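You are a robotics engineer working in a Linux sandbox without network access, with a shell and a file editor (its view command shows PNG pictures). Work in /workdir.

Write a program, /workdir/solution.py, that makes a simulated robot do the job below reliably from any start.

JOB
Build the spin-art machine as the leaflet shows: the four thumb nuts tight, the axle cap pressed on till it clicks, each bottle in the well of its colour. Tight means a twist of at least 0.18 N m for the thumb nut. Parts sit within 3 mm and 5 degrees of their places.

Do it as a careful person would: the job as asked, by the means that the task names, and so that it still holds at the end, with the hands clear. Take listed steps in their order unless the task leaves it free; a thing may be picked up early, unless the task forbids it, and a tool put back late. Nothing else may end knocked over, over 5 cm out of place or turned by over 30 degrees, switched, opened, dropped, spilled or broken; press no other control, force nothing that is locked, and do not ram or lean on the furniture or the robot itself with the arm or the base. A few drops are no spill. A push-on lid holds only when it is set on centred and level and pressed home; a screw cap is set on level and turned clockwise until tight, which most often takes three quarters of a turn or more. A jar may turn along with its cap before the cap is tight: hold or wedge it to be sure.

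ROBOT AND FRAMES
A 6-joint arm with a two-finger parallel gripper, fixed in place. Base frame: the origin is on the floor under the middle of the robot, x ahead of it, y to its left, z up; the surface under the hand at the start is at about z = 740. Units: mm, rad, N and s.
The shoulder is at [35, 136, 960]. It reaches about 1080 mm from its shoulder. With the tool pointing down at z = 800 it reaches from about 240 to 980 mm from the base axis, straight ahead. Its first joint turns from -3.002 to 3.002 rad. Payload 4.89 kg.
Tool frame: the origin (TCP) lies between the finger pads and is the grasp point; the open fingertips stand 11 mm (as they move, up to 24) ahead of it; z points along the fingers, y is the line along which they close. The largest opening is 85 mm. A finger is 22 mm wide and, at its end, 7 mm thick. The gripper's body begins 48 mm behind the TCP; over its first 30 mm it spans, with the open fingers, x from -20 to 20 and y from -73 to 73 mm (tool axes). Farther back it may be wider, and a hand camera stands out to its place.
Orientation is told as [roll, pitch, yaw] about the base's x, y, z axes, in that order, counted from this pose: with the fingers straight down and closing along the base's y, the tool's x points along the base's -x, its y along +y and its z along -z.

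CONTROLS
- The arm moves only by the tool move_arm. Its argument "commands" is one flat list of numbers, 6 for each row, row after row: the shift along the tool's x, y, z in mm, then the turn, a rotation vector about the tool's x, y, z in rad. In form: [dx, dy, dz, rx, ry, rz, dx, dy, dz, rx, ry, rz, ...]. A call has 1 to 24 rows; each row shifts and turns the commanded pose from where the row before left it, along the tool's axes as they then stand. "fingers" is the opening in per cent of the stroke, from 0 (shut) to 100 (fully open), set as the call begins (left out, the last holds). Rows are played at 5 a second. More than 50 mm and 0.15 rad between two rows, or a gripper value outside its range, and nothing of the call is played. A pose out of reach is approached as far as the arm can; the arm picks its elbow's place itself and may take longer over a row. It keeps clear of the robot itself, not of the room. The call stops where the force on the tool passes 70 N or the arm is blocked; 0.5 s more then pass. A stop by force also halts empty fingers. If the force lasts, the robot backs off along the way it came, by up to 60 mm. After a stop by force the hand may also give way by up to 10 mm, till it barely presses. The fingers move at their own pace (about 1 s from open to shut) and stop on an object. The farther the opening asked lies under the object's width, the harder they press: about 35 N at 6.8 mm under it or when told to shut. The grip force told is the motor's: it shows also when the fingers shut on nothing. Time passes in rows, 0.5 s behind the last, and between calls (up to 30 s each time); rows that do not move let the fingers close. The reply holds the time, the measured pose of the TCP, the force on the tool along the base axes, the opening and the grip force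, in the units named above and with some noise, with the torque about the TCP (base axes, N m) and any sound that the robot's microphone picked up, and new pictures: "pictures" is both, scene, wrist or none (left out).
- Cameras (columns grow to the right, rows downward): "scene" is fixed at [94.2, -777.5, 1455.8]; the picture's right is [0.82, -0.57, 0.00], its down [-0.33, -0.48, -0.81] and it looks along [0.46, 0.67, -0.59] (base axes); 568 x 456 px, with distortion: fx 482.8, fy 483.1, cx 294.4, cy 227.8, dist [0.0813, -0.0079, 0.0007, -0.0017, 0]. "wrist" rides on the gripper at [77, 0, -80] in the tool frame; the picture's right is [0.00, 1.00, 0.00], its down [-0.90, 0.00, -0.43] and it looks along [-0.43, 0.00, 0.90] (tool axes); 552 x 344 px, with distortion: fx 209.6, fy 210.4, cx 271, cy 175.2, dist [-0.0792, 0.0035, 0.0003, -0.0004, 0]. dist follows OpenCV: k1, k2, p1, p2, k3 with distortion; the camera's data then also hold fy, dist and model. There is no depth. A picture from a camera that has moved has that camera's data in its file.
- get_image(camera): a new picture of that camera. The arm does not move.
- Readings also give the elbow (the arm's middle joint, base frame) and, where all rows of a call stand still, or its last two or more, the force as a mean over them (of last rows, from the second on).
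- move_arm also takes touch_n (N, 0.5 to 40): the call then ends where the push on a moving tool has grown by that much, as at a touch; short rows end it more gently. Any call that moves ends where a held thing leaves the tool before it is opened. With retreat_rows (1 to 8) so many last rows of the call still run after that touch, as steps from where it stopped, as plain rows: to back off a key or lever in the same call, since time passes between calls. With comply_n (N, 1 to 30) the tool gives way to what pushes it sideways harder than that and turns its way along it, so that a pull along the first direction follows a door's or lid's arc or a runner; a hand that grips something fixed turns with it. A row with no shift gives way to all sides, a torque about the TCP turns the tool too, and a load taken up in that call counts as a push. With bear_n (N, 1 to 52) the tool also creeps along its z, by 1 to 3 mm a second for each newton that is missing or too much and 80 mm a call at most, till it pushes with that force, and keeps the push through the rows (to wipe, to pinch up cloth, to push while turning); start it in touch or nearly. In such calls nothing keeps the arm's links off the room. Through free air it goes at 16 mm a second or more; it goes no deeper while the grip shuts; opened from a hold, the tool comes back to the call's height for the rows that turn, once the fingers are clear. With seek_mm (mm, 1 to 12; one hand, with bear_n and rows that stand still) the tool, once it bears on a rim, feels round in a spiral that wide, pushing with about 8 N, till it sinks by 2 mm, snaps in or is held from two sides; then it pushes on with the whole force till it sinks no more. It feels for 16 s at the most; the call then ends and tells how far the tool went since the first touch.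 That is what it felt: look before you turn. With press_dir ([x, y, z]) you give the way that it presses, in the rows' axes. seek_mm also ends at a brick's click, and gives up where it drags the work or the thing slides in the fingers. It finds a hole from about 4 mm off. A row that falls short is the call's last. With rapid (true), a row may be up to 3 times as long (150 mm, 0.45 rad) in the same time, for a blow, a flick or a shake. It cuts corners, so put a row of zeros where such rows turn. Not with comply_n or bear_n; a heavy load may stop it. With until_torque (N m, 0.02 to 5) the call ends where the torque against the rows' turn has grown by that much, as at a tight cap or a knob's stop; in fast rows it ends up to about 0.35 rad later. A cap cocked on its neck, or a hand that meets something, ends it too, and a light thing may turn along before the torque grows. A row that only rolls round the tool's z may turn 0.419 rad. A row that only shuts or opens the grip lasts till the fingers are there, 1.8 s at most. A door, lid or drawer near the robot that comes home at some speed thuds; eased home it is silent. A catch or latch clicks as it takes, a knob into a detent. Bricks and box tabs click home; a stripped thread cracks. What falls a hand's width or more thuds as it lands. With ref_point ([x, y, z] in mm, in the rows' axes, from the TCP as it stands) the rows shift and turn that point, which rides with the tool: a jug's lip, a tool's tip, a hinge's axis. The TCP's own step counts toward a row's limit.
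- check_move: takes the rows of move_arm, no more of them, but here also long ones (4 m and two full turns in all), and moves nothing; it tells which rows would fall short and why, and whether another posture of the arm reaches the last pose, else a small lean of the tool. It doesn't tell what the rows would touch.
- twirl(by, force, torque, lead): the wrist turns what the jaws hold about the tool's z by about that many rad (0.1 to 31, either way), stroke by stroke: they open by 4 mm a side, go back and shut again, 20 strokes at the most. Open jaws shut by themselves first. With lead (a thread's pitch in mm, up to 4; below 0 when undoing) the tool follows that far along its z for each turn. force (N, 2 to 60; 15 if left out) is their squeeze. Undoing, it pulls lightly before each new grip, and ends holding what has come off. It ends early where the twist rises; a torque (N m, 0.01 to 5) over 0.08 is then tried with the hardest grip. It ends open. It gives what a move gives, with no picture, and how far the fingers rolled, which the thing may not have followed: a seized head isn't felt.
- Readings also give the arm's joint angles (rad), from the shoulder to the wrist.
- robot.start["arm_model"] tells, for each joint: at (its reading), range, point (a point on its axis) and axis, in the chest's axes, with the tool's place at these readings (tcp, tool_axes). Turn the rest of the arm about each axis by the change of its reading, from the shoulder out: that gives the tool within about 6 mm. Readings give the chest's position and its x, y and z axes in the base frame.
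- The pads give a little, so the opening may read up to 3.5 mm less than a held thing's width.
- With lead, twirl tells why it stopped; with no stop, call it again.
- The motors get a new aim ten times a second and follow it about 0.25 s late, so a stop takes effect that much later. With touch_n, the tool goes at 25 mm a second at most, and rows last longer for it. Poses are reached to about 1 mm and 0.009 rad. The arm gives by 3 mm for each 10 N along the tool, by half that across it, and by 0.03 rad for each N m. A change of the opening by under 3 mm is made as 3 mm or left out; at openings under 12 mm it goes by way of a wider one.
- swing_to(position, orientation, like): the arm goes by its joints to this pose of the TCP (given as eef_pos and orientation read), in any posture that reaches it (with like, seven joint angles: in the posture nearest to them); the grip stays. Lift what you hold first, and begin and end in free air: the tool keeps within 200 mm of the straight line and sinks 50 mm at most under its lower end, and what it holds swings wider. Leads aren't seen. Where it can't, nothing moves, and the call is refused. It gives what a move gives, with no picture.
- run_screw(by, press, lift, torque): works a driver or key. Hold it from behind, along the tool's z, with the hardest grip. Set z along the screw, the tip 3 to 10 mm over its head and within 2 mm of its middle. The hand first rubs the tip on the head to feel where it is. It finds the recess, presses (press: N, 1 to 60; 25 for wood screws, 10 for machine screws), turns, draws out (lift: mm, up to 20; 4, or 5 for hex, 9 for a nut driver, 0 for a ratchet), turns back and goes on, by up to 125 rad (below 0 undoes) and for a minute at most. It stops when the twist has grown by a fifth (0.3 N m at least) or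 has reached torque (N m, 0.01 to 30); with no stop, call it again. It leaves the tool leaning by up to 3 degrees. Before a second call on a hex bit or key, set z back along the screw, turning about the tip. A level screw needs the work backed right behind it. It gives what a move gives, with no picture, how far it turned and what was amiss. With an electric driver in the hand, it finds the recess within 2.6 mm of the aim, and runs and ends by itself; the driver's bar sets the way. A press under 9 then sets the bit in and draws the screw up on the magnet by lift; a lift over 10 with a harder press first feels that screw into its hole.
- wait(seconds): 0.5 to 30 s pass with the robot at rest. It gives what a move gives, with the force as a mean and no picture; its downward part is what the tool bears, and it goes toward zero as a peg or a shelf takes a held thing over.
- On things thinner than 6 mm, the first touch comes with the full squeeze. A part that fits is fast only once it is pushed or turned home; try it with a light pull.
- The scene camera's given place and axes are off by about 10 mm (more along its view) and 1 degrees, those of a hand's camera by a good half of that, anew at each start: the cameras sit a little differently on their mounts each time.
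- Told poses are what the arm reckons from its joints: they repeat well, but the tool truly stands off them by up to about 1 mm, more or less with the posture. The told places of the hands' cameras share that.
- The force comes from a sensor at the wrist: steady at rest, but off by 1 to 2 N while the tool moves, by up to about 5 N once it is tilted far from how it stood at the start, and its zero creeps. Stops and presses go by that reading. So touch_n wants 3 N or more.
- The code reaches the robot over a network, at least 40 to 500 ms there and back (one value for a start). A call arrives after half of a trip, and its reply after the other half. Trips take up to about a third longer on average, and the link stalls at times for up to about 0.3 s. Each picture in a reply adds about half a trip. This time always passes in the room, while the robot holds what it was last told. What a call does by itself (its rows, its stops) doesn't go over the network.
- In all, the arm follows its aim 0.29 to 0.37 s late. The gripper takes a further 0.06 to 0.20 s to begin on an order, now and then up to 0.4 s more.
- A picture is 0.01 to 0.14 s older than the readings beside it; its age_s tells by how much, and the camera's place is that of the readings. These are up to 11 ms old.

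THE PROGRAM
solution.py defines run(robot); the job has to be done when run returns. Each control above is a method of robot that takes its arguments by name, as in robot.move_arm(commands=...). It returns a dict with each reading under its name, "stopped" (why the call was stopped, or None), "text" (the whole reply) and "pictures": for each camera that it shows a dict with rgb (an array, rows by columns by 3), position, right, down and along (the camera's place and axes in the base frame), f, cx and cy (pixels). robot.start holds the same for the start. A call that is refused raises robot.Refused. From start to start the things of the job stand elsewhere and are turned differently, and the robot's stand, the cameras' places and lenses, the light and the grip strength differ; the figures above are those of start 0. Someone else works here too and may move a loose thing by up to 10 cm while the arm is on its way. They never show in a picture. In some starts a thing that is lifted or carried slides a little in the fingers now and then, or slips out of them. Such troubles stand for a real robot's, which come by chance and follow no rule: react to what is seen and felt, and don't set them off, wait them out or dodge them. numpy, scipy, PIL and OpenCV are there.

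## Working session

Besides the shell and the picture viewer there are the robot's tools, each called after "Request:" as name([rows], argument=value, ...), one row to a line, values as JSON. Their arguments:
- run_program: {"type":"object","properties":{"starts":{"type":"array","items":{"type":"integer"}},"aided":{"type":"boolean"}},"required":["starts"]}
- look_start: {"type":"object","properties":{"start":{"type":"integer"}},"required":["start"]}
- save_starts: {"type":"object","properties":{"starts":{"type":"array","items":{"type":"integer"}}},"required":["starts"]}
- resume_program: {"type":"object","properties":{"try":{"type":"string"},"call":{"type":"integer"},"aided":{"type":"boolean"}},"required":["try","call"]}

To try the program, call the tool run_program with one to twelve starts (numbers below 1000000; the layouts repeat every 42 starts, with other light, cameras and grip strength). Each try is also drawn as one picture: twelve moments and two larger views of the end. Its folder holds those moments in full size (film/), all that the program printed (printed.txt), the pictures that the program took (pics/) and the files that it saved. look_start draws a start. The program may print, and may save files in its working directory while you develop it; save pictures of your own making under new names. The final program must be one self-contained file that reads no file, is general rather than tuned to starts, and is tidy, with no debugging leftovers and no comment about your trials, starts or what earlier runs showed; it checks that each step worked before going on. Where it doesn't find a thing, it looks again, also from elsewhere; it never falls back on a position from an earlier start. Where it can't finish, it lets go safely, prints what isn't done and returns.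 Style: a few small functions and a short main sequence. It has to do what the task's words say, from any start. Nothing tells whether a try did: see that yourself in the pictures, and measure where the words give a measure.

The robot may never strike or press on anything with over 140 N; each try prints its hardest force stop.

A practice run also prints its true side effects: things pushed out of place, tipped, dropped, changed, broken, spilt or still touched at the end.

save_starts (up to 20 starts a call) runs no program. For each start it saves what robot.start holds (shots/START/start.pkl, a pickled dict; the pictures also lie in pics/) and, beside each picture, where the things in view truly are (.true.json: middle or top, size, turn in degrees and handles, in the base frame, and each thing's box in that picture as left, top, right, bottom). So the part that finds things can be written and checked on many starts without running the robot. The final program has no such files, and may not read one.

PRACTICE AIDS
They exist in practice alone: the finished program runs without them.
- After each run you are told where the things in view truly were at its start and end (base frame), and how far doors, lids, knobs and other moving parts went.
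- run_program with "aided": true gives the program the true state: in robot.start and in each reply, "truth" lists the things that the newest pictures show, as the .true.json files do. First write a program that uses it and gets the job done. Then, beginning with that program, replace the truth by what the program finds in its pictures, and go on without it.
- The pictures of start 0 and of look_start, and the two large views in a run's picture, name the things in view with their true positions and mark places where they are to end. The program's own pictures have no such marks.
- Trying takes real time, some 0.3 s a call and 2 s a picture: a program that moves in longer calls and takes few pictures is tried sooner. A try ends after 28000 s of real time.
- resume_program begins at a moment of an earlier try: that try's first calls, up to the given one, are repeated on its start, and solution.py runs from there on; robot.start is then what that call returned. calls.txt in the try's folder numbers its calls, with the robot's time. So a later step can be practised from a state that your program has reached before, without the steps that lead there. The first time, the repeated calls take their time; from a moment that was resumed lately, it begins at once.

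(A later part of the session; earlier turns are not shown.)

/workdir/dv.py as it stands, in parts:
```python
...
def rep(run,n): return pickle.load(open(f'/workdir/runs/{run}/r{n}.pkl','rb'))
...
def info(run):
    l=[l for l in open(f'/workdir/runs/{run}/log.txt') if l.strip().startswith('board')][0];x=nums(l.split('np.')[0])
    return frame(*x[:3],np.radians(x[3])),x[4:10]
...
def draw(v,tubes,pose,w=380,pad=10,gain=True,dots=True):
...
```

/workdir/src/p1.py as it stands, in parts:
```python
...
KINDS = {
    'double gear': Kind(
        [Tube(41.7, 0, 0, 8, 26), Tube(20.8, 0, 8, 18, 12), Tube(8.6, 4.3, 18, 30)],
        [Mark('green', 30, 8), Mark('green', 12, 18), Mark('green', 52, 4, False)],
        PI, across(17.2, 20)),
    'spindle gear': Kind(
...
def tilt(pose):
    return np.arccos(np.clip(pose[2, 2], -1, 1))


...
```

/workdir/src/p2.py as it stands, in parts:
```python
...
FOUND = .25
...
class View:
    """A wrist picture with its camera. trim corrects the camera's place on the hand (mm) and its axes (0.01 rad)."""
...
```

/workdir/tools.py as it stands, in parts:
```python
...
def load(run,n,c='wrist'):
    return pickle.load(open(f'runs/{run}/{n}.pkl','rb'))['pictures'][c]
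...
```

```bash
cd /workdir; cat src/p5.py
```

```text
# ---------------------------------------------------------------- finding, taking and moving parts

GAP = 10
LEANS = np.radians([-66, 35])
NO_LOAD = np.zeros((0, 3))


def fingertips(width):
    reach, tip = width / 2 + 7.5, finger_length(width)
    return box_points(((-11, -reach, tip), (11, reach, tip)), 999)


def opening_for(grip):
    return grip.width + GAP + 25 * abs(np.sin(grip.roll))


def grip_pose(part, grip):
    """The tool's pose for a grip, with the fingertips no lower than the part's foot."""
    height = grip.tip + 8 * max(np.cos(grip.pitch), 0) + 11 * abs(np.sin(grip.pitch))
    pose = part.pose @ hand(grip.x, grip.y, height, grip.turn, grip.pitch, grip.roll)
    pose = pose @ frame(z=8 - finger_length(grip.width))
    tips = carry(pose, fingertips(opening_for(grip) if grip.roll else grip.width))
    return raised(pose, max(part.outside()[:, 2].min() + 1.5 - tips[:, 2].min(), 0))


def hover_pose(pose):
    return raised(pose, max(TABLE + 118 - pose[2, 3], 55))


def can_stand(pitch):
    """Whether the hand can lean far enough to stand up a part that it holds at this pitch."""
    return LEANS[0] - .2 < pitch < LEANS[1] + .2


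def best_seat(room, part, seat, held, width):
    """The cost and the pose of the tool that puts a held part on its seat with the most room."""
    poses = [seat @ frame(turn=turn) @ np.linalg.inv(held) for turn in np.arange(0, 6.2, part.kind.period or PI / 6)]
    return min(((room.cost(pose, width), pose) for pose in poses), key=lambda option: option[0])


class Handler:
    """Works on one part at a time. held: its pose in the tool's frame, while the hand has it."""

    def __init__(self, arm, bench):
        self.arm, self.bench = arm, bench
        self.part, self.held, self.failed = None, None, []

    def room(self):
        return Room(self.bench.heights(without=self.part))

    def travel(self, goal, opening=None):
        """Goes to a pose: an empty hand well above all things, a held part low and slowly."""
        arm = self.arm
        if self.held is None:
            room = Room(np.maximum(self.bench.heights(), TABLE + 35))
            arm.go(*room.way(arm.pose, goal, max(arm.width, opening or 0), NO_LOAD, 60), step=45, opening=opening)
        else:
            arm.go(*self.room().way(arm.pose, goal, arm.width, carry(self.held, self.part.shell), 15), step=26)

    def look(self):
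        view = self.arm.look()
        self.bench.refresh(view, without=self.part)
        return view

    def inspect(self):
        """Looks at the machine from above, and notes where it now stands."""
        for dx, z, yaw in ((30, 935, 0), (0, 980, 1.2), (0, 980, -1.2)):
            self.travel(hand(self.bench.board[0, 3] + dx, self.bench.board[1, 3], z, yaw), opening=85)
            if self.bench.track(self.look()):
                return

    def circle(self, spot, rise):
        """Three pictures of a spot, from different sides that have a free view of it."""
        room, options, views = self.room(), [], []
        turns = np.linspace(-2.1, 2.1, 15) * (-1 if posture(self.arm.pose)[2] > 0 else 1)
        for yaw in posture(hand(*spot))[0] + turns:
            pose = hand(*spot, yaw) @ frame(25, 0, -rise)
            while room.cost(drawn_in(pose), 85) % BARRED > 1 and pose[2, 3] < CRUISE + 60:
                pose = raised(pose, 10)
            line = np.linspace(spot, carry(drawn_in(pose), CAMERA), 100)[8:]
            options.append(((room.heights[cells(line)] > line[:, 2]).sum(), drawn_in(pose)))
        least = sorted(hidden for hidden, _ in options)[4]
        poses = [pose for hidden, pose in options if hidden <= least]
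        for pose in (poses[0], poses[len(poses) // 2], poses[-1]):
            self.travel(pose, opening=85)
            views.append(self.look())
        return views

    def suspects(self, floors):
        """Spots where a lost part may be: where it was last known, then what looks like it on the whole table."""
        part, tried = self.part, []
        if part.pose is not NOWHERE:
            yield np.r_[part.middle()[:2], self.bench.table + 40]
        views = look_around(self.arm, self.bench.board)
        poses = guesses(part.kind, views, floors, partial(self.bench.may_hold, part, 0, np.inf))[:300]
        for pose in sorted(poses, key=lambda pose: -lock(views, part.kind.tubes, pose, 3.6)[1]):
            if len(tried) < 4 and all(apart(pose, other) > 80 for other in tried):
                tried.append(pose)
                yield carry(pose, part.shell.mean(0))

    def find(self, seat):
        """Searches for the part, which may lie anywhere and any way up."""
        part, bench = self.part, self.bench
        floors = np.r_[[bench.table] * 6, bench.table + 4, bench.board[2, 3] + np.array([0, 0, 12, 36, 36]), seat[2, 3]]
        for spot in self.suspects(floors):
            for rise in (120, 75, 75):
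                views, allowed = self.circle(spot, rise), partial(bench.may_hold, part, spot, rise + 20)
                pose = examine(part.kind, views, [seat, *guesses(part.kind, views, floors, allowed)], allowed)
                if pose is None:
                    SAY('EXAMINE', spot, rise, 'nothing')
                    break
                SAY('EXAMINE', spot, rise, pose[:3, 3], 'tilt', round(np.degrees(tilt(pose)), 1), 'foot', round(carry(pose, part.shell)[:, 2].min(), 1), round(lock(views, part.kind.tubes, pose, 0)[1], 2))
                before, spot = spot, carry(pose, part.shell.mean(0))
                if rise < 100 and np.linalg.norm(spot - before) < 30:
                    if part.name in REVERSIBLE and tilt(pose) > 2:
                        pose = pose @ frame(z=part.kind.tubes[0].top, turn=(PI, 0, 0))
                    part.pose, part.views = pose, views
                    return
        raise Trouble(f'the {part.name} is not to be found')

    def grip_options(self, part, room, grips):
        """The best of the grips that the arm can take, each after its cost."""
        options = []
        for grip in grips:
            pose = grip_pose(part, grip)
            lean, roll = stance(pose)[4:]
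            if LEANS[0] < lean < LEANS[1] and abs(roll) < .4 + abs(grip.roll) and within_reach(hover_pose(pose)):
                repeats = sum(apart(pose, other) < 12 and np.abs(pose - other)[:3, :3].max() < .3 for other in self.failed)
                options.append((room.cost(pose, opening_for(grip)) + 10 * abs(grip.pitch) + 30 * abs(roll)
                                + 150 * abs(grip.roll) + 400 * (not can_stand(grip.pitch)) + 600 * repeats, grip))
        return sorted(option for option in options if option[0] < BARRED)

    def hardness(self, part):
        """The cost of taking a part from straight above."""
        options = self.grip_options(part, Room(self.bench.heights(without=part)), part.kind.grips)
        return options[0][0] if options and part.pose is not NOWHERE else BARRED

    def plan_grip(self, seat):
        """A grip for mounting the part if there is room for one, else one for moving it."""
        part, room = self.part, self.room()

        def with_seat(option):
            held = np.linalg.inv(grip_pose(part, option[1])) @ part.pose
            return option[0] + .2 * best_seat(room, part, seat, held, opening_for(option[1]))[0]

        options = self.grip_options(part, room, part.kind.grips) if part.upright() else []
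        if options and options[0][0] < 500:
            SAY('plan', part.name, part.pose[:2, 3], 'cost', round(options[0][0], 1))
            return min(options[:16], key=with_seat)[1]
        pitches = [pitch for pitch in np.radians(range(-180, 180, 5)) if abs(abs(pitch) - tilt(part.pose)) < -LEANS[0]]
        rolls = np.unique(np.linspace(-1, 1, 9) * part.kind.sway * part.upright())
        grips = [grip._replace(pitch=pitch, roll=roll)
                 for grip in part.kind.grips + part.kind.spare for pitch in pitches for roll in rolls]
        for cost, grip in self.grip_options(part, room, grips)[:40]:
            if self.arm.can_reach(grip_pose(part, grip)):
                SAY('plan lean', part.name, part.pose[:2, 3], 'cost', round(cost, 1), np.array(grip), np.degrees(stance(grip_pose(part, grip))[3:]))
                return grip
        raise Trouble(f'the {part.name} is out of reach')

    def approach(self, seat):
        """Brings the open hand over the part, and looks whether it is still there. Gives the grip."""
        part = self.part
        for _ in range(4):
            grip = self.plan_grip(seat)
            planned = grip_pose(part, grip)
            cost = self.room().cost(planned, opening_for(grip))
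            self.travel(hover_pose(planned), opening=opening_for(grip) + 1.5)
            if len(part.views) > 1:
                return grip
            view = self.look()
            pose = self.bench.sighting(part, view, 190)
            if pose is None:
                raise Trouble(f'the {part.name} is not where it was')
            part.pose, part.views = pose, [view]
            grip = min((like._replace(pitch=grip.pitch, roll=grip.roll)
                        for like in part.kind.grips + part.kind.spare if like.width == grip.width),
                       key=lambda like: np.abs((grip_pose(part, like) - planned) * (100, 100, 100, 1)).sum())
            pose = grip_pose(part, grip)
            if apart(pose, planned) < 8 and self.room().cost(pose, opening_for(grip)) < 2 * cost + 500:
                return grip
        raise Trouble(f'the {part.name} does not stay put')

    def pick(self, seat):
        """Takes the part. Tells whether the hand holds it as it must for mounting."""
        arm, part = self.arm, self.part
        grip = self.approach(seat)
        pose, upright = grip_pose(part, grip), part.upright()
        self.failed.append(pose)
        over = part.outside()[:, 2].max() + 8 - carry(pose, fingertips(opening_for(grip)))[:, 2].min()
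        arm.go(hover_pose(pose), raised(pose, over), step=25)
        if arm.move(pose, step=4, touch_n=5) and arm.pose[2, 3] > pose[2, 3] + 3:
            raise Trouble('something is in the way of the fingers')
        close, old = arm.look(), part.pose
        if upright:
            part.pose = fit([*part.views, close], part.kind.tubes, part.pose, (1, 1, 1.5, 0, 0, .03))[0]
            part.pose = best_turn([close], part.kind, part.pose)
        support = lock([close], part.kind.tubes, part.pose, 2.4)[1]
        SAY('close', (part.pose - old)[:3, 3], 'tool', (np.linalg.inv(arm.pose) @ part.pose)[:3, 3], 'turn', round(np.degrees(wrap(heading(part.pose) - heading(old))), 2), round(support, 2))
        if support < .18:
            raise Trouble(f'the {part.name} is not between the fingers')
        held = np.linalg.inv(grip_pose(part, grip._replace(roll=0)) if grip.roll else arm.pose) @ part.pose
        arm.grip(grip.width - 10)
        if abs(arm.width - grip.width) > 3.5 or arm.width < 1.5:
            raise Trouble(f'the {part.name} is not in the fingers')
        self.held, part.views = held, []
        self.failed.pop()
        return upright and grip in part.kind.grips

    def let_go(self, gap=7):
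        self.arm.grip(max(self.arm.width + 1.5 + gap, 13))
        self.held = None
        self.arm.go(raised(self.arm.pose, 30), step=10)

    def free_poses(self, room, lean, want):
        """Poses of the tool, at this lean, that put the held part on bare table; want is the room wished for."""
        arm = self.arm
        space = cv2.distanceTransform(np.uint8((room.heights == 0) & self.bench.top), cv2.DIST_L2, 5) * CELL
        load = carry(self.held, self.part.shell)
        spots = cell_points(self.bench.table)[::8, ::8].reshape(-1, 3)
        out = np.hypot(*(spots - SHOULDER)[:, :2].T)
        spare = space[cells(spots)] - np.ptp(self.part.shell[:, 1]) / 2
        rating = np.linalg.norm(spots - carry(arm.pose, load.mean(0)), axis=1) - 8 * np.minimum(spare, want)
        fine = (out > 400) & (out < 850) & (spare > 20)
        for spot in spots[fine][rating[fine].argsort()][:1000]:
            yaw = stance(arm.pose)[3] + posture(hand(*spot))[0] - posture(arm.pose)[0]
            for turn in sorted(np.arange(-3, 3.1, .5), key=abs):
                pose = hand(0, 0, 0, yaw + turn, lean)
                lowest = carry(pose, np.vstack([load, fingertips(arm.width)]))[:, 2].min()
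                pose[:3, 3] = spot - (*carry(pose, load.mean(0))[:2], lowest)
                if space[cells(carry(pose, load))].min() > 12 and room.cost(pose, arm.width + GAP) < 5:
                    yield pose

    def set_aside(self, seat):
        """Puts the held part down on a free spot: upright if the hand can lean that far, else on its side."""
        arm, part, room = self.arm, self.part, self.room()
        pitch = np.arctan2(-self.held[0, 2], -self.held[2, 2])
        upright = can_stand(pitch)
        lean = np.clip(pitch if upright else pitch - np.sign(pitch) * PI / 2, *LEANS)
        for pose in self.free_poses(room, lean, 45 if upright else 110):
            part.pose = pose @ self.held
            if upright:
                part.pose = frame(*part.pose[:2, 3], self.bench.table, heading(part.pose))
            handy = not upright or any(cost < 20 for cost, _ in self.grip_options(part, room, part.kind.grips))
            if handy and arm.can_reach(pose):
                break
        else:
            raise Trouble('there is no free spot on the table')
        SAY('aside', (pose @ self.held)[:3, 3], 'pitch', round(np.degrees(pitch)), np.degrees(stance(pose)[3:]), 'tilt', round(np.degrees(tilt(pose @ self.held))))
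        self.travel(raised(pose, 15))
        arm.move(raised(pose, -20), step=1.5, touch_n=3)
        SAY('down at', round((arm.pose - pose)[2, 3], 1))
        self.let_go(GAP)
        if not upright:
            self.find(seat)
```

```bash
cd /workdir; cat src/p6.py; cat o49.py; cat dv.py; cat sec.sh; cat ed.py
```

```text
# ---------------------------------------------------------------- building

class Builder(Handler):
    def measure_hold(self):
        """Looks how the part sits in the fingers, since it may have slid."""
        view, tubes = self.arm.look(), self.part.kind.tubes
        pose, share = fit([view], tubes, view.tool @ self.held, IN_HAND, (6, 4, 2.5, 1.5, 1.5), carry(view.tool, (0, 0, 12)))
        now = np.linalg.inv(view.tool) @ pose
        SAY('in hand', now[:3, 3], 'change', (now - self.held)[:3, 3], np.degrees(Rotation.from_matrix((now @ np.linalg.inv(self.held))[:3, :3]).as_rotvec()), round(lock([view], tubes, pose, 0)[1], 2))
        if lock([view], tubes, pose, 0)[1] < FOUND:
            self.held = frame(z=12) @ self.held
            raise Trouble(f'the {self.part.name} has shifted in the fingers')
        self.held = now

    def height_over(self, seat):
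        return (self.arm.pose @ self.held - seat)[2, 3]

    def sink(self, seat, push):
        """Lowers the held part, and feels for the hole where it is caught. Tells whether it came down."""
        arm = self.arm
        arm.move(raised(arm.pose, -self.height_over(seat) - 3), step=2.5, touch_n=push)
        SAY('RESULT', self.part.name, 'gap', round(self.height_over(seat), 1), (arm.pose @ self.held - seat)[:2, 3])
        for attempt in range(4):
            if 2.5 < self.height_over(seat) < 9:
                self.measure_hold()
            if self.height_over(seat) < 2.5:
                return True
            if attempt < 3:
                arm.play([STILL] * 2, bear_n=1.25 * push, seek_mm=3)
                SAY('SEEK gap', round(self.height_over(seat), 1), (arm.pose @ self.held - seat)[:2, 3], str(arm.reply['stopped'])[18:40])
        return False

    def twist_to(self, angle, rise=0):
        """Turns the held part about its axis to this heading."""
        here = self.arm.pose @ self.held
        self.arm.go(here @ frame(z=rise, turn=wrap(angle - heading(here))) @ np.linalg.inv(self.held))

    def insert(self, step, seat):
        """Brings the held part over its seat and down onto it. Gives the seat, turned as the part went on."""
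        arm, depth = self.arm, step.entry - step.seat
        cost, pose = best_seat(self.room(), self.part, seat, self.held, arm.width + 8)
        seat = pose @ self.held
        self.travel(raised(pose, depth + 18))
        self.measure_hold()
        pose = seat @ np.linalg.inv(self.held)
        if step.name != 'cover':
            pose = hand(*stance(pose)[:4])
            pose = frame(*(seat - pose @ self.held)[:3, 3]) @ pose
        for rise in (12, 7, 3):
            arm.go(raised(pose, depth + rise))
        SAY('seat cost', round(cost, 1), 'err', stance(arm.pose) - stance(raised(pose, depth + 3)))
        for twist in np.radians((0, *step.twists)):
            if twist:
                SAY('TWIST', np.degrees(twist))
                arm.go(raised(arm.pose, 3))
                self.twist_to(heading(seat) + twist, 3)
            if self.sink(seat, step.push):
                return seat @ frame(turn=twist)
        raise Trouble(f'the {step.name} does not go on')

    def run_down(self, seat, free_turn):
        """Spins a nut down its stud, fast for the turn that is sure to be free and then slowly, until it resists."""
        arm, turned = self.arm, 0
        low = raised(arm.pose, -self.height_over(seat) - NUT_TRAVEL)
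        self.held = None
        while turned < 60:
            start = arm.reply['joint angles'][-1]
            fast = turned < free_turn - .5
            end = min(2.9, start + free_turn - turned) if fast else 2.9
            stopped = arm.roll_to(end, .41 if fast else .13, opening=15, until_torque=.12)
            turned += arm.reply['joint angles'][-1] - start
            if stopped:
                SAY('TURNED', round(turned, 1), arm.reply['wrist_torque'])
                if turned < free_turn - 6:
                    raise Trouble('the thumb nut stops too early')
                return
            if end == 2.9:
                arm.roll_to(-2.9, .41, opening=35)
                if arm.pose[2, 3] > low[2, 3] + 1.5:
                    arm.go(raised(arm.pose, low[2, 3] - arm.pose[2, 3]))
        raise Trouble('the thumb nut does not take')

    def tighten(self):
        """Twists a seated nut with the hardest grip, and reads the twist. Weak fingers slip before the first aim."""
        arm = self.arm
        for aim in (.27, .22, .2, .19, .19):
            arm.roll_to(min(arm.reply['joint angles'][-1], 1), .41, opening=35)
            idle = arm.reply['wrist_torque'][2]
            arm.grip(0)
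            if arm.width < 22:
                raise Trouble('the thumb nut is not in the fingers')
            stopped = arm.roll_to(arm.reply['joint angles'][-1] + .68, .03, until_torque=aim)
            SAY('TIGHT', aim, idle, arm.reply['wrist_torque'][2], arm.reply['gripper_force'], bool(stopped))
            if stopped:
                return
        raise Trouble('the thumb nut is not tight')

    def press_cap(self):
        """Presses on the cap with the shut fingertips, harder and harder, until it clicks."""
        arm = self.arm
        top = hand(*carry(self.part.pose, (0, 0, 15 + finger_length(0))), stance(arm.pose)[3])
        arm.go(raised(top, max(arm.pose[2, 3] - top[2, 3], 12)), opening=0)
        arm.go(raised(top, 6))
        arm.move(raised(top, -4), step=2, touch_n=4)
        pushed = 0
        while 'snap' not in arm.sounds and arm.reply['ft_force'][2] < 56 and pushed < 32:
            arm.play([[0, 0, 2.5, 0, 0, 0], STILL])
            pushed += 2.5
        SAY('PRESS', pushed, arm.reply['ft_force'], arm.sounds)
        arm.play([[0, 0, -pushed / 3 - 8, 0, 0, 0]] * 3)
        arm.grip(30)
        if 'snap' not in arm.sounds:
            raise Trouble('the axle cap did not click')

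    def seat_of(self, step):
        keys = [heading(part.pose) - heading(self.bench.board) for part in self.bench.mounted if part.name == step.key]
        return self.bench.board @ frame(*step.place, step.seat, wrap(sum(keys), PI / 3))

    def fetch(self, seat):
        """Takes the part the way it is mounted, by way of a free spot if it has to."""
        for _ in range(5):
            if self.pick(seat):
                return
            self.set_aside(seat)
        raise Trouble(f'the {self.part.name} cannot be taken upright')

    def put_on(self, step):
        """Puts the part on its seat, lets go, and makes sure that it is there."""
        arm, part, seat = self.arm, self.part, self.seat_of(step)
        self.fetch(seat)
        arm.sounds = ''
        seat = self.insert(step, seat)
        if step.name == 'crank':
            seat = frame(*seat[:3, 3], heading(self.bench.board))
            self.twist_to(heading(seat))
        part.pose = frame(*(arm.pose @ self.held)[:2, 3], seat[2, 3], heading(seat))
        if step.name == 'thumb nut':
            self.run_down(seat, 35)
            self.tighten()
            seat = raised(seat, -NUT_TRAVEL)
        self.let_go()
        if step.name == 'axle cap':
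            self.press_cap()
        self.confirm(seat)

    def confirm(self, seat):
        """Checks in a close picture that the part stands on its seat, wherever the board has slid."""
        part, bench, close = self.part, self.bench, self.arm.look()
        part.pose = seat
        bench.loose.remove(part)
        bench.mounted.append(part)
        self.inspect()
        seen, support = lock([close], part.kind.tubes, part.pose, 2.4)
        SAY('after', (seen - part.pose)[:2, 3], round(support, 2))
        if support < FOUND:
            bench.loose.append(bench.mounted.pop())
            raise Trouble(f'the {part.name} does not look right')

    def finish(self, step):
        """Completes the step for a part that was found on its seat."""
        part, seat = self.part, self.seat_of(step)
        if step.name == 'thumb nut':
            self.pick(seat)
            self.run_down(seat, 0)
            self.tighten()
            self.let_go()
        if step.name == 'axle cap':
            self.travel(hand(*carry(part.pose, (0, 0, 70))))
            self.press_cap()
        self.bench.loose.remove(part)
        self.bench.mounted.append(part)

    def holding(self):
        return self.held is not None and self.arm.reply['gripper_force'] > 3 and self.arm.width > 1.5

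    def recover(self, step):
        """After trouble: frees the hand and finds out where the part is."""
        if self.holding():
            self.set_aside(self.seat_of(step))
            self.inspect()
        else:
            if self.held is not None:
                self.part.pose = self.arm.pose @ self.held
            self.let_go()
            self.inspect()
            self.find(self.seat_of(step))

    def mount(self, step):
        """Does a step of the leaflet, with new attempts after trouble. Tells whether it is done."""
        seat, self.failed = self.seat_of(step), []
        alike = [part for part in self.bench.loose if part.name == step.name]
        self.part = min(alike, key=lambda part: apart(part.pose, seat) + self.hardness(part))
        for attempt in range(8):
            try:
                if attempt or self.part.pose is NOWHERE:
                    self.recover(step)
                if self.part.sits_on(self.seat_of(step)):
                    SAY('FINISH')
                    self.finish(step)
                else:
                    self.put_on(step)
                return True
            except (Trouble, self.arm.robot.Refused) as trouble:
                SAY('TROUBLE', str(trouble)[:70], self.arm.pose[:3, 3], self.arm.sounds)
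                print(f'{step.name}: {trouble}')
        if self.holding():
            self.set_aside(seat)
        return False


# ---------------------------------------------------------------- getting ready

def find_board(arm):
    for x, y in ((560, 130), (680, 130), (560, -100), (560, 350), (440, 130)):
        arm.go(hand(x, y, 1100), opening=85)
        board = rough_board(arm.look())
        if board is not None:
            return board
    raise Trouble('the board is not to be seen')


def feel_height(arm, spot):
    above = hand(*spot[:3, 3], wrap(heading(spot) + PI / 2, PI)) @ frame(z=-finger_length(0))
    arm.go(raised(above, 100), opening=0)
    arm.go(raised(above, 14))
    touched = arm.move(raised(above, -8), step=1, touch_n=4)
    height = arm.pose[2, 3] - finger_length(0)
    arm.go(raised(above, 100))
    if not touched:
        raise Trouble('the board is not felt')
    return height


def set_up(arm):
    """Finds the board, the camera's true place on the hand, and the parts."""
    board = find_board(arm)
    wide, close = look_around(arm, board), []
    for z, yaw in ((1000, 0), (890, 0), (890, 1.3), (890, 2.4), (890, -1.3)):
        arm.go(hand(*board[:2, 3], z, yaw))
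        close.append(arm.look())
    board, arm.trim, _ = fit_board(wide + close, board, arm.trim, calibrate=True)
    board = max(board, board @ frame(turn=PI), key=lambda pose: lock(close, BOARD[:2], pose, 2.4)[1])
    board[2, 3] = feel_height(arm, board @ frame(-20, 45))
    board, arm.trim, agree = fit_board(wide + close, board, arm.trim, calibrate=True)
    SAY('board', board[:3, 3], np.degrees(heading(board)), arm.trim, agree)
    if agree < 400:
        raise Trouble('the board is not seen well enough')
    bench = Bench(board)
    bench.survey(wide, [step.name for step in STEPS])
    return bench


def withdraw(arm):
    """Opens the hand and lifts it clear of everything."""
    arm.grip(arm.width + GAP)
    arm.move(drawn_in(raised(arm.pose, max(1020 - arm.pose[2, 3], 0))))


def run(robot):
    arm, steps = Arm(robot), list(STEPS)
    try:
        builder = Builder(arm, set_up(arm))
        while steps and builder.mount(steps[0]):
            steps.pop(0)
    except (Trouble, robot.Refused) as trouble:
        print(f'Stopped: {trouble}')
    withdraw(arm)
    print('Not done: ' + ', '.join(step.name for step in steps) if steps else 'The machine is built.')


from dv import *
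import dv,o37
from o28 import bench_of
def cases():
    C=o37.cases()
    for run in ('028_start32','017_start25','028_start35'):
        P=[]
        for l in open(f'runs/{run}/log.txt'):
            t=l.strip()
            if t.startswith('STATE'): st=int(t.split()[1])
            if t.startswith('====='): name=t[6:]
            if l.startswith('#') and 'pictures' in l[:90]: P.append(int(l[1:].split()[0]))
            if t.startswith('EXAMINE') and name in('axle cap','thumb nut','spacer') and 'nothing' not in t: C.append((run,tuple(P[-3:]),name,tuple(nums(t)[4:6]),st))
    return [c for c in C if c[2] in('axle cap','thumb nut','spacer')]
def one(c):
    run,ns,name,spot,st=c;b0,trim=info(run);V=[View(rep(run,n),trim) for n in ns];k=KINDS[name]
    b=bench_of(run,st);part=min([p for p in b.loose if p.name==name],key=lambda p:apart(p.pose,frame(*spot)))
    b.loose=[part];seat=b.board@frame(*STEPS[st].place,STEPS[st].seat)
    a=partial(b.may_hold,part,np.r_[spot,0],95);floors=np.r_[[b.table]*6,b.table+4,b.board[2,3]+np.array([0,0,12,36,36]),seat[2,3]]
    G=[seat,*guesses(k,V,floors,a)];log={}
    def m(v,t,p):
        x=M(v,t,p);log.setdefault(p.tobytes(),[p,0])[1]+=x;return x
    dv.merit=m;examine(k,V,G,a);dv.merit=M
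    out=[(p,x,lock(V,k.tubes,p,0)[1],likeness(k.marks,V,p[None])[0],a(p[None])[0],carry(p,part.shell)[:,2].min()-b.table) for p,x in log.values()]
    return c,out
M=dv.merit
if __name__=='__main__':
    from multiprocessing import Pool
    R=Pool(2).map(one,cases(),1);pickle.dump(R,open('exam.pkl','wb'))
import sys,pickle,json,time,re,glob
for k in sorted(glob.glob("/workdir/src/p?.py")): exec(open(k).read())
exec(open("/workdir/src/dev.py").read())
from tools import sheet
np.set_printoptions(precision=2,suppress=True,linewidth=200)
def rep(run,n): return pickle.load(open(f'/workdir/runs/{run}/r{n}.pkl','rb'))
def nums(s): return np.array([float(x) for x in re.findall(r'-?\d+\.?\d*(?:e-?\d+)?',s)])
def info(run):
    l=[l for l in open(f'/workdir/runs/{run}/log.txt') if l.strip().startswith('board')][0];x=nums(l.split('np.')[0])
    return frame(*x[:3],np.radians(x[3])),x[4:10]
def marks(run,key):
    """(last picture number, step name, line) for log lines starting with key"""
    out=[];n=0;name=''
    for l in open(f'/workdir/runs/{run}/log.txt'):
        if l.startswith('#') and 'pictures' in l[:90]: n=int(l[1:].split()[0])
        t=l.strip()
        if t.startswith('====='): name=t[6:]
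        if t.startswith(key): out.append((n,name,t))
    return out
def draw(v,tubes,pose,w=380,pad=10,gain=True,dots=True):
    P,_=outline(tubes,carry(np.linalg.inv(pose),v.eye));uv=v.project(carry(pose,P));ok=v.read(v.free,uv)>0
    lo=np.clip(uv.min(0)-pad,0,[540,330]).astype(int);hi=np.clip(uv.max(0)+pad,lo+8,[551,343]).astype(int)
    s=w/(hi-lo).max();im=v.picture['rgb'][lo[1]:hi[1],lo[0]:hi[0],::-1].astype(np.float32)
    im=np.uint8(255*np.clip(im/np.percentile(im,99.5),0,1)**.7);im=cv2.resize(im,None,fx=s,fy=s,interpolation=cv2.INTER_CUBIC)
    if dots:
      for p,o in zip(uv,ok): cv2.circle(im,tuple(np.round(((p-lo+0.5)*s-0.5)*4).astype(int)),3,(255,255,0) if o else (255,0,255),-1,cv2.LINE_AA,2)
    return im
#!/bin/bash
# sec.sh run stateIndex [n lines] [all]
if [ -n "$4" ]; then sed -n "/STATE $2 call/,/STATE $(($2+1)) call/p" runs/$1/log.txt | sed 's/stop=stopped/S/; s/move_arm //; s/stop=None//; s/; the commanded pose.*//' | cut -c1-210 | head -${3:-30}
else sed -n "/STATE $2 call/,/STATE $(($2+1)) call/p" runs/$1/log.txt | grep -v '^#' | grep -v CHECK | cut -c5-170 | head -${3:-30}; fi
def sub(f,a,b,n=1):
    p=f'/workdir/src/{f}.py';s=open(p).read();assert s.count(a)>=1 and (n!=1 or s.count(a)==1),(f,s.count(a),a[:60]);open(p,'w').write(s.replace(a,b))
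def between(f,a,z,b):
    """replace from the start of a up to (not including) z"""
    p=f'/workdir/src/{f}.py';s=open(p).read();assert s.count(a)==1,(f,s.count(a),a);i=s.index(a);j=s.index(z,i+1) if z else len(s);open(p,'w').write(s[:i]+b+s[j:])
```

```bash
cd /workdir; cat > o50.py <<'E'
from dv import *
R=pickle.load(open('exam.pkl','rb'))
for c,out in R:
    ok=[o for o in out if o[4] and o[3]>.5 and o[2]>FOUND]
    def sq(p): return abs(np.sin(2*tilt(p)))<.001
    ok.sort(key=lambda o:-o[1]*(1+.25*sq(o[0])))
    kept=[]
    for o in ok:
        if all(o[0][:3,2]@k[0][:3,2]<.97 or np.abs(o[0]-k[0]).max()>5 for k in kept): kept.append(o)
    print(c[0],c[1][-1],c[2],' | '.join(f"t{np.degrees(tilt(o[0])):.0f}{'s' if sq(o[0]) else ''} m{o[1]:.0f} s{o[2]:.2f} f{o[5]:.1f}" for o in kept[:4]))
E
python o50.py
```

```text
015_start5 89 thumb nut t0s m1115 s0.63 f0.9 | t180s m1027 s0.56 f1.7 | t25 m576 s0.55 f-0.4 | t25 m541 s0.64 f-0.9
015_start5 49 thumb nut t90s m630 s0.39 f1.2 | t90s m502 s0.47 f-0.2 | t25 m284 s0.38 f-1.0 | t135 m283 s0.31 f-0.9
015_start6 47 axle cap t180s m734 s0.56 f1.8 | t90s m688 s0.59 f1.6 | t90s m583 s0.65 f0.6 | t0s m374 s0.77 f1.2
015_start1 55 spacer t90s m413 s0.64 f0.8 | t90s m410 s0.63 f0.7 | t70 m217 s0.43 f-0.8 | t135 m90 s0.31 f-2.7
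015_start5 120 spacer t90s m334 s0.58 f1.0 | t90s m290 s0.58 f1.0 | t90s m85 s0.35 f1.5 | t90s m70 s0.29 f0.3
016_start13 191 spacer t0s m209 s0.30 f11.6 | t0s m164 s0.52 f0.7 | t180s m162 s0.52 f0.7 | t173 m190 s0.52 f5.0
016_start13 215 spacer t3 m249 s0.57 f-2.8 | t177 m233 s0.58 f-1.1 | t135 m211 s0.26 f2.1 | t10 m142 s0.54 f-1.1
016_start14 163 spacer t180s m102 s0.32 f-2.4 | t16 m120 s0.33 f-0.6 | t16 m119 s0.30 f6.5 | t164 m115 s0.33 f-1.9
016_start14 188 spacer t180s m184 s0.58 f-1.0 | t0s m176 s0.59 f0.3 | t0s m152 s0.28 f8.4 | t162 m175 s0.55 f-1.8
016_start14 219 spacer t180s m170 s0.55 f-0.4 | t0s m166 s0.55 f-0.5 | t25 m147 s0.42 f-2.7 | t45 m113 s0.41 f-2.7
016_start17 109 spacer t180s m347 s0.90 f0.8 | t0s m344 s0.43 f8.0 | t0s m343 s0.90 f0.8 | t25 m249 s0.42 f-1.3
016_start17 232 thumb nut t0s m1840 s0.80 f1.1 | t180s m767 s0.54 f5.9 | t21 m756 s0.70 f-0.0 | t25 m661 s0.64 f-0.2
016_start17 255 thumb nut t180s m1971 s0.59 f5.4 | t0s m1492 s0.77 f4.9 | t90s m523 s0.31 f-2.2 | t32 m627 s0.62 f4.3
016_start17 280 thumb nut t180s m571 s0.40 f5.9 | t19 m613 s0.46 f3.1 | t0s m431 s0.45 f6.6 | t163 m509 s0.46 f5.6
016_start17 301 thumb nut t180s m1275 s0.48 f5.1 | t0s m1124 s0.60 f5.1 | t15 m589 s0.61 f3.5 | t32 m537 s0.58 f3.6
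016_start17 323 thumb nut t0s m1071 s0.59 f4.8 | t180s m745 s0.45 f5.8 | t15 m612 s0.57 f3.2 | t29 m566 s0.55 f3.5
028_start32 510 axle cap t180s m989 s0.47 f-2.5 | t155 m669 s0.47 f0.4 | t0s m484 s0.70 f0.3 | t25 m366 s0.62 f-2.6
028_start32 517 axle cap t0s m542 s0.75 f1.2 | t180s m284 s0.52 f-1.8 | t90s m253 s0.47 f-0.5 | t90s m133 s0.51 f-0.6
028_start32 535 axle cap t90s m657 s0.64 f0.3 | t90s m601 s0.55 f1.2 | t90s m410 s0.63 f0.5 | t90s m406 s0.64 f1.4
028_start32 542 axle cap t90s m701 s0.70 f1.4 | t90s m337 s0.63 f1.2 | t85 m410 s0.57 f2.0 | t70 m391 s0.59 f-0.4
028_start32 559 axle cap t90s m702 s0.63 f0.5 | t90s m560 s0.55 f1.2 | t90s m412 s0.60 f1.1 | t90s m382 s0.63 f1.8
028_start32 566 axle cap t90s m854 s0.71 f1.4 | t90s m313 s0.60 f1.1 | t105 m340 s0.64 f-0.3 | t75 m330 s0.42 f-1.0
017_start25 196 thumb nut t0s m5838 s0.75 f1.5 | t180s m3347 s0.62 f3.0 | t25 m2590 s0.81 f-1.3 | t180s m1705 s0.44 f-2.3
017_start25 203 thumb nut t0s m1963 s0.73 f0.3 | t180s m1319 s0.53 f5.2 | t180s m866 s0.27 f-2.5 | t25 m929 s0.69 f-0.8
017_start25 289 thumb nut t0s m4373 s0.73 f0.6 | t180s m1606 s0.63 f4.4 | t0s m1543 s0.65 f-0.0 | t180s m1438 s0.49 f-1.1
017_start25 296 thumb nut t0s m1239 s0.73 f0.5 | t0s m1171 s0.75 f0.2 | t21 m1454 s0.75 f-0.9 | t180s m872 s0.54 f5.2
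028_start35 150 spacer t0s m402 s0.46 f7.2 | t180s m304 s0.76 f0.2 | t0s m302 s0.76 f0.2 | t25 m223 s0.46 f-0.8
028_start35 157 spacer t180s m356 s0.84 f0.6 | t0s m352 s0.84 f0.6 | t10 m229 s0.64 f-0.8 | t0s m166 s0.35 f7.9
```

```bash
cd /workdir; cat > o51.py <<'E'
from dv import *
R=pickle.load(open('exam.pkl','rb'))
ims=[]
for c,out in R:
    if (c[0],c[1][-1]) not in (('015_start6',47),('016_start17',255),('028_start32',510),('028_start32',535)): continue
    ok=[o for o in out if o[4] and o[3]>.5 and o[2]>FOUND]
    def sq(p): return abs(np.sin(2*tilt(p)))<.001
    ok.sort(key=lambda o:-o[1]*(1+.25*sq(o[0])))
    kept=[]
    for o in ok:
        if all(o[0][:3,2]@k[0][:3,2]<.97 or np.abs(o[0]-k[0]).max()>5 for k in kept): kept.append(o)
    b0,trim=info(c[0]);V=[View(rep(c[0],n),trim) for n in c[1]]
    row=[]
    for o in kept[:3]:
        for v in V:
            im=draw(v,KINDS[c[2]].tubes,o[0],w=150,pad=6);p=np.zeros((150,150,3),np.uint8);p[:im.shape[0],:im.shape[1]]=im[:150,:150]
            cv2.putText(p,f't{np.degrees(tilt(o[0])):.0f}',(2,12),0,.45,(0,255,255));row.append(p)
    ims.append(np.hstack(row))
cv2.imwrite('v/a.png',np.vstack(ims))
E
python o51.py
```

```text
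(no output)
```

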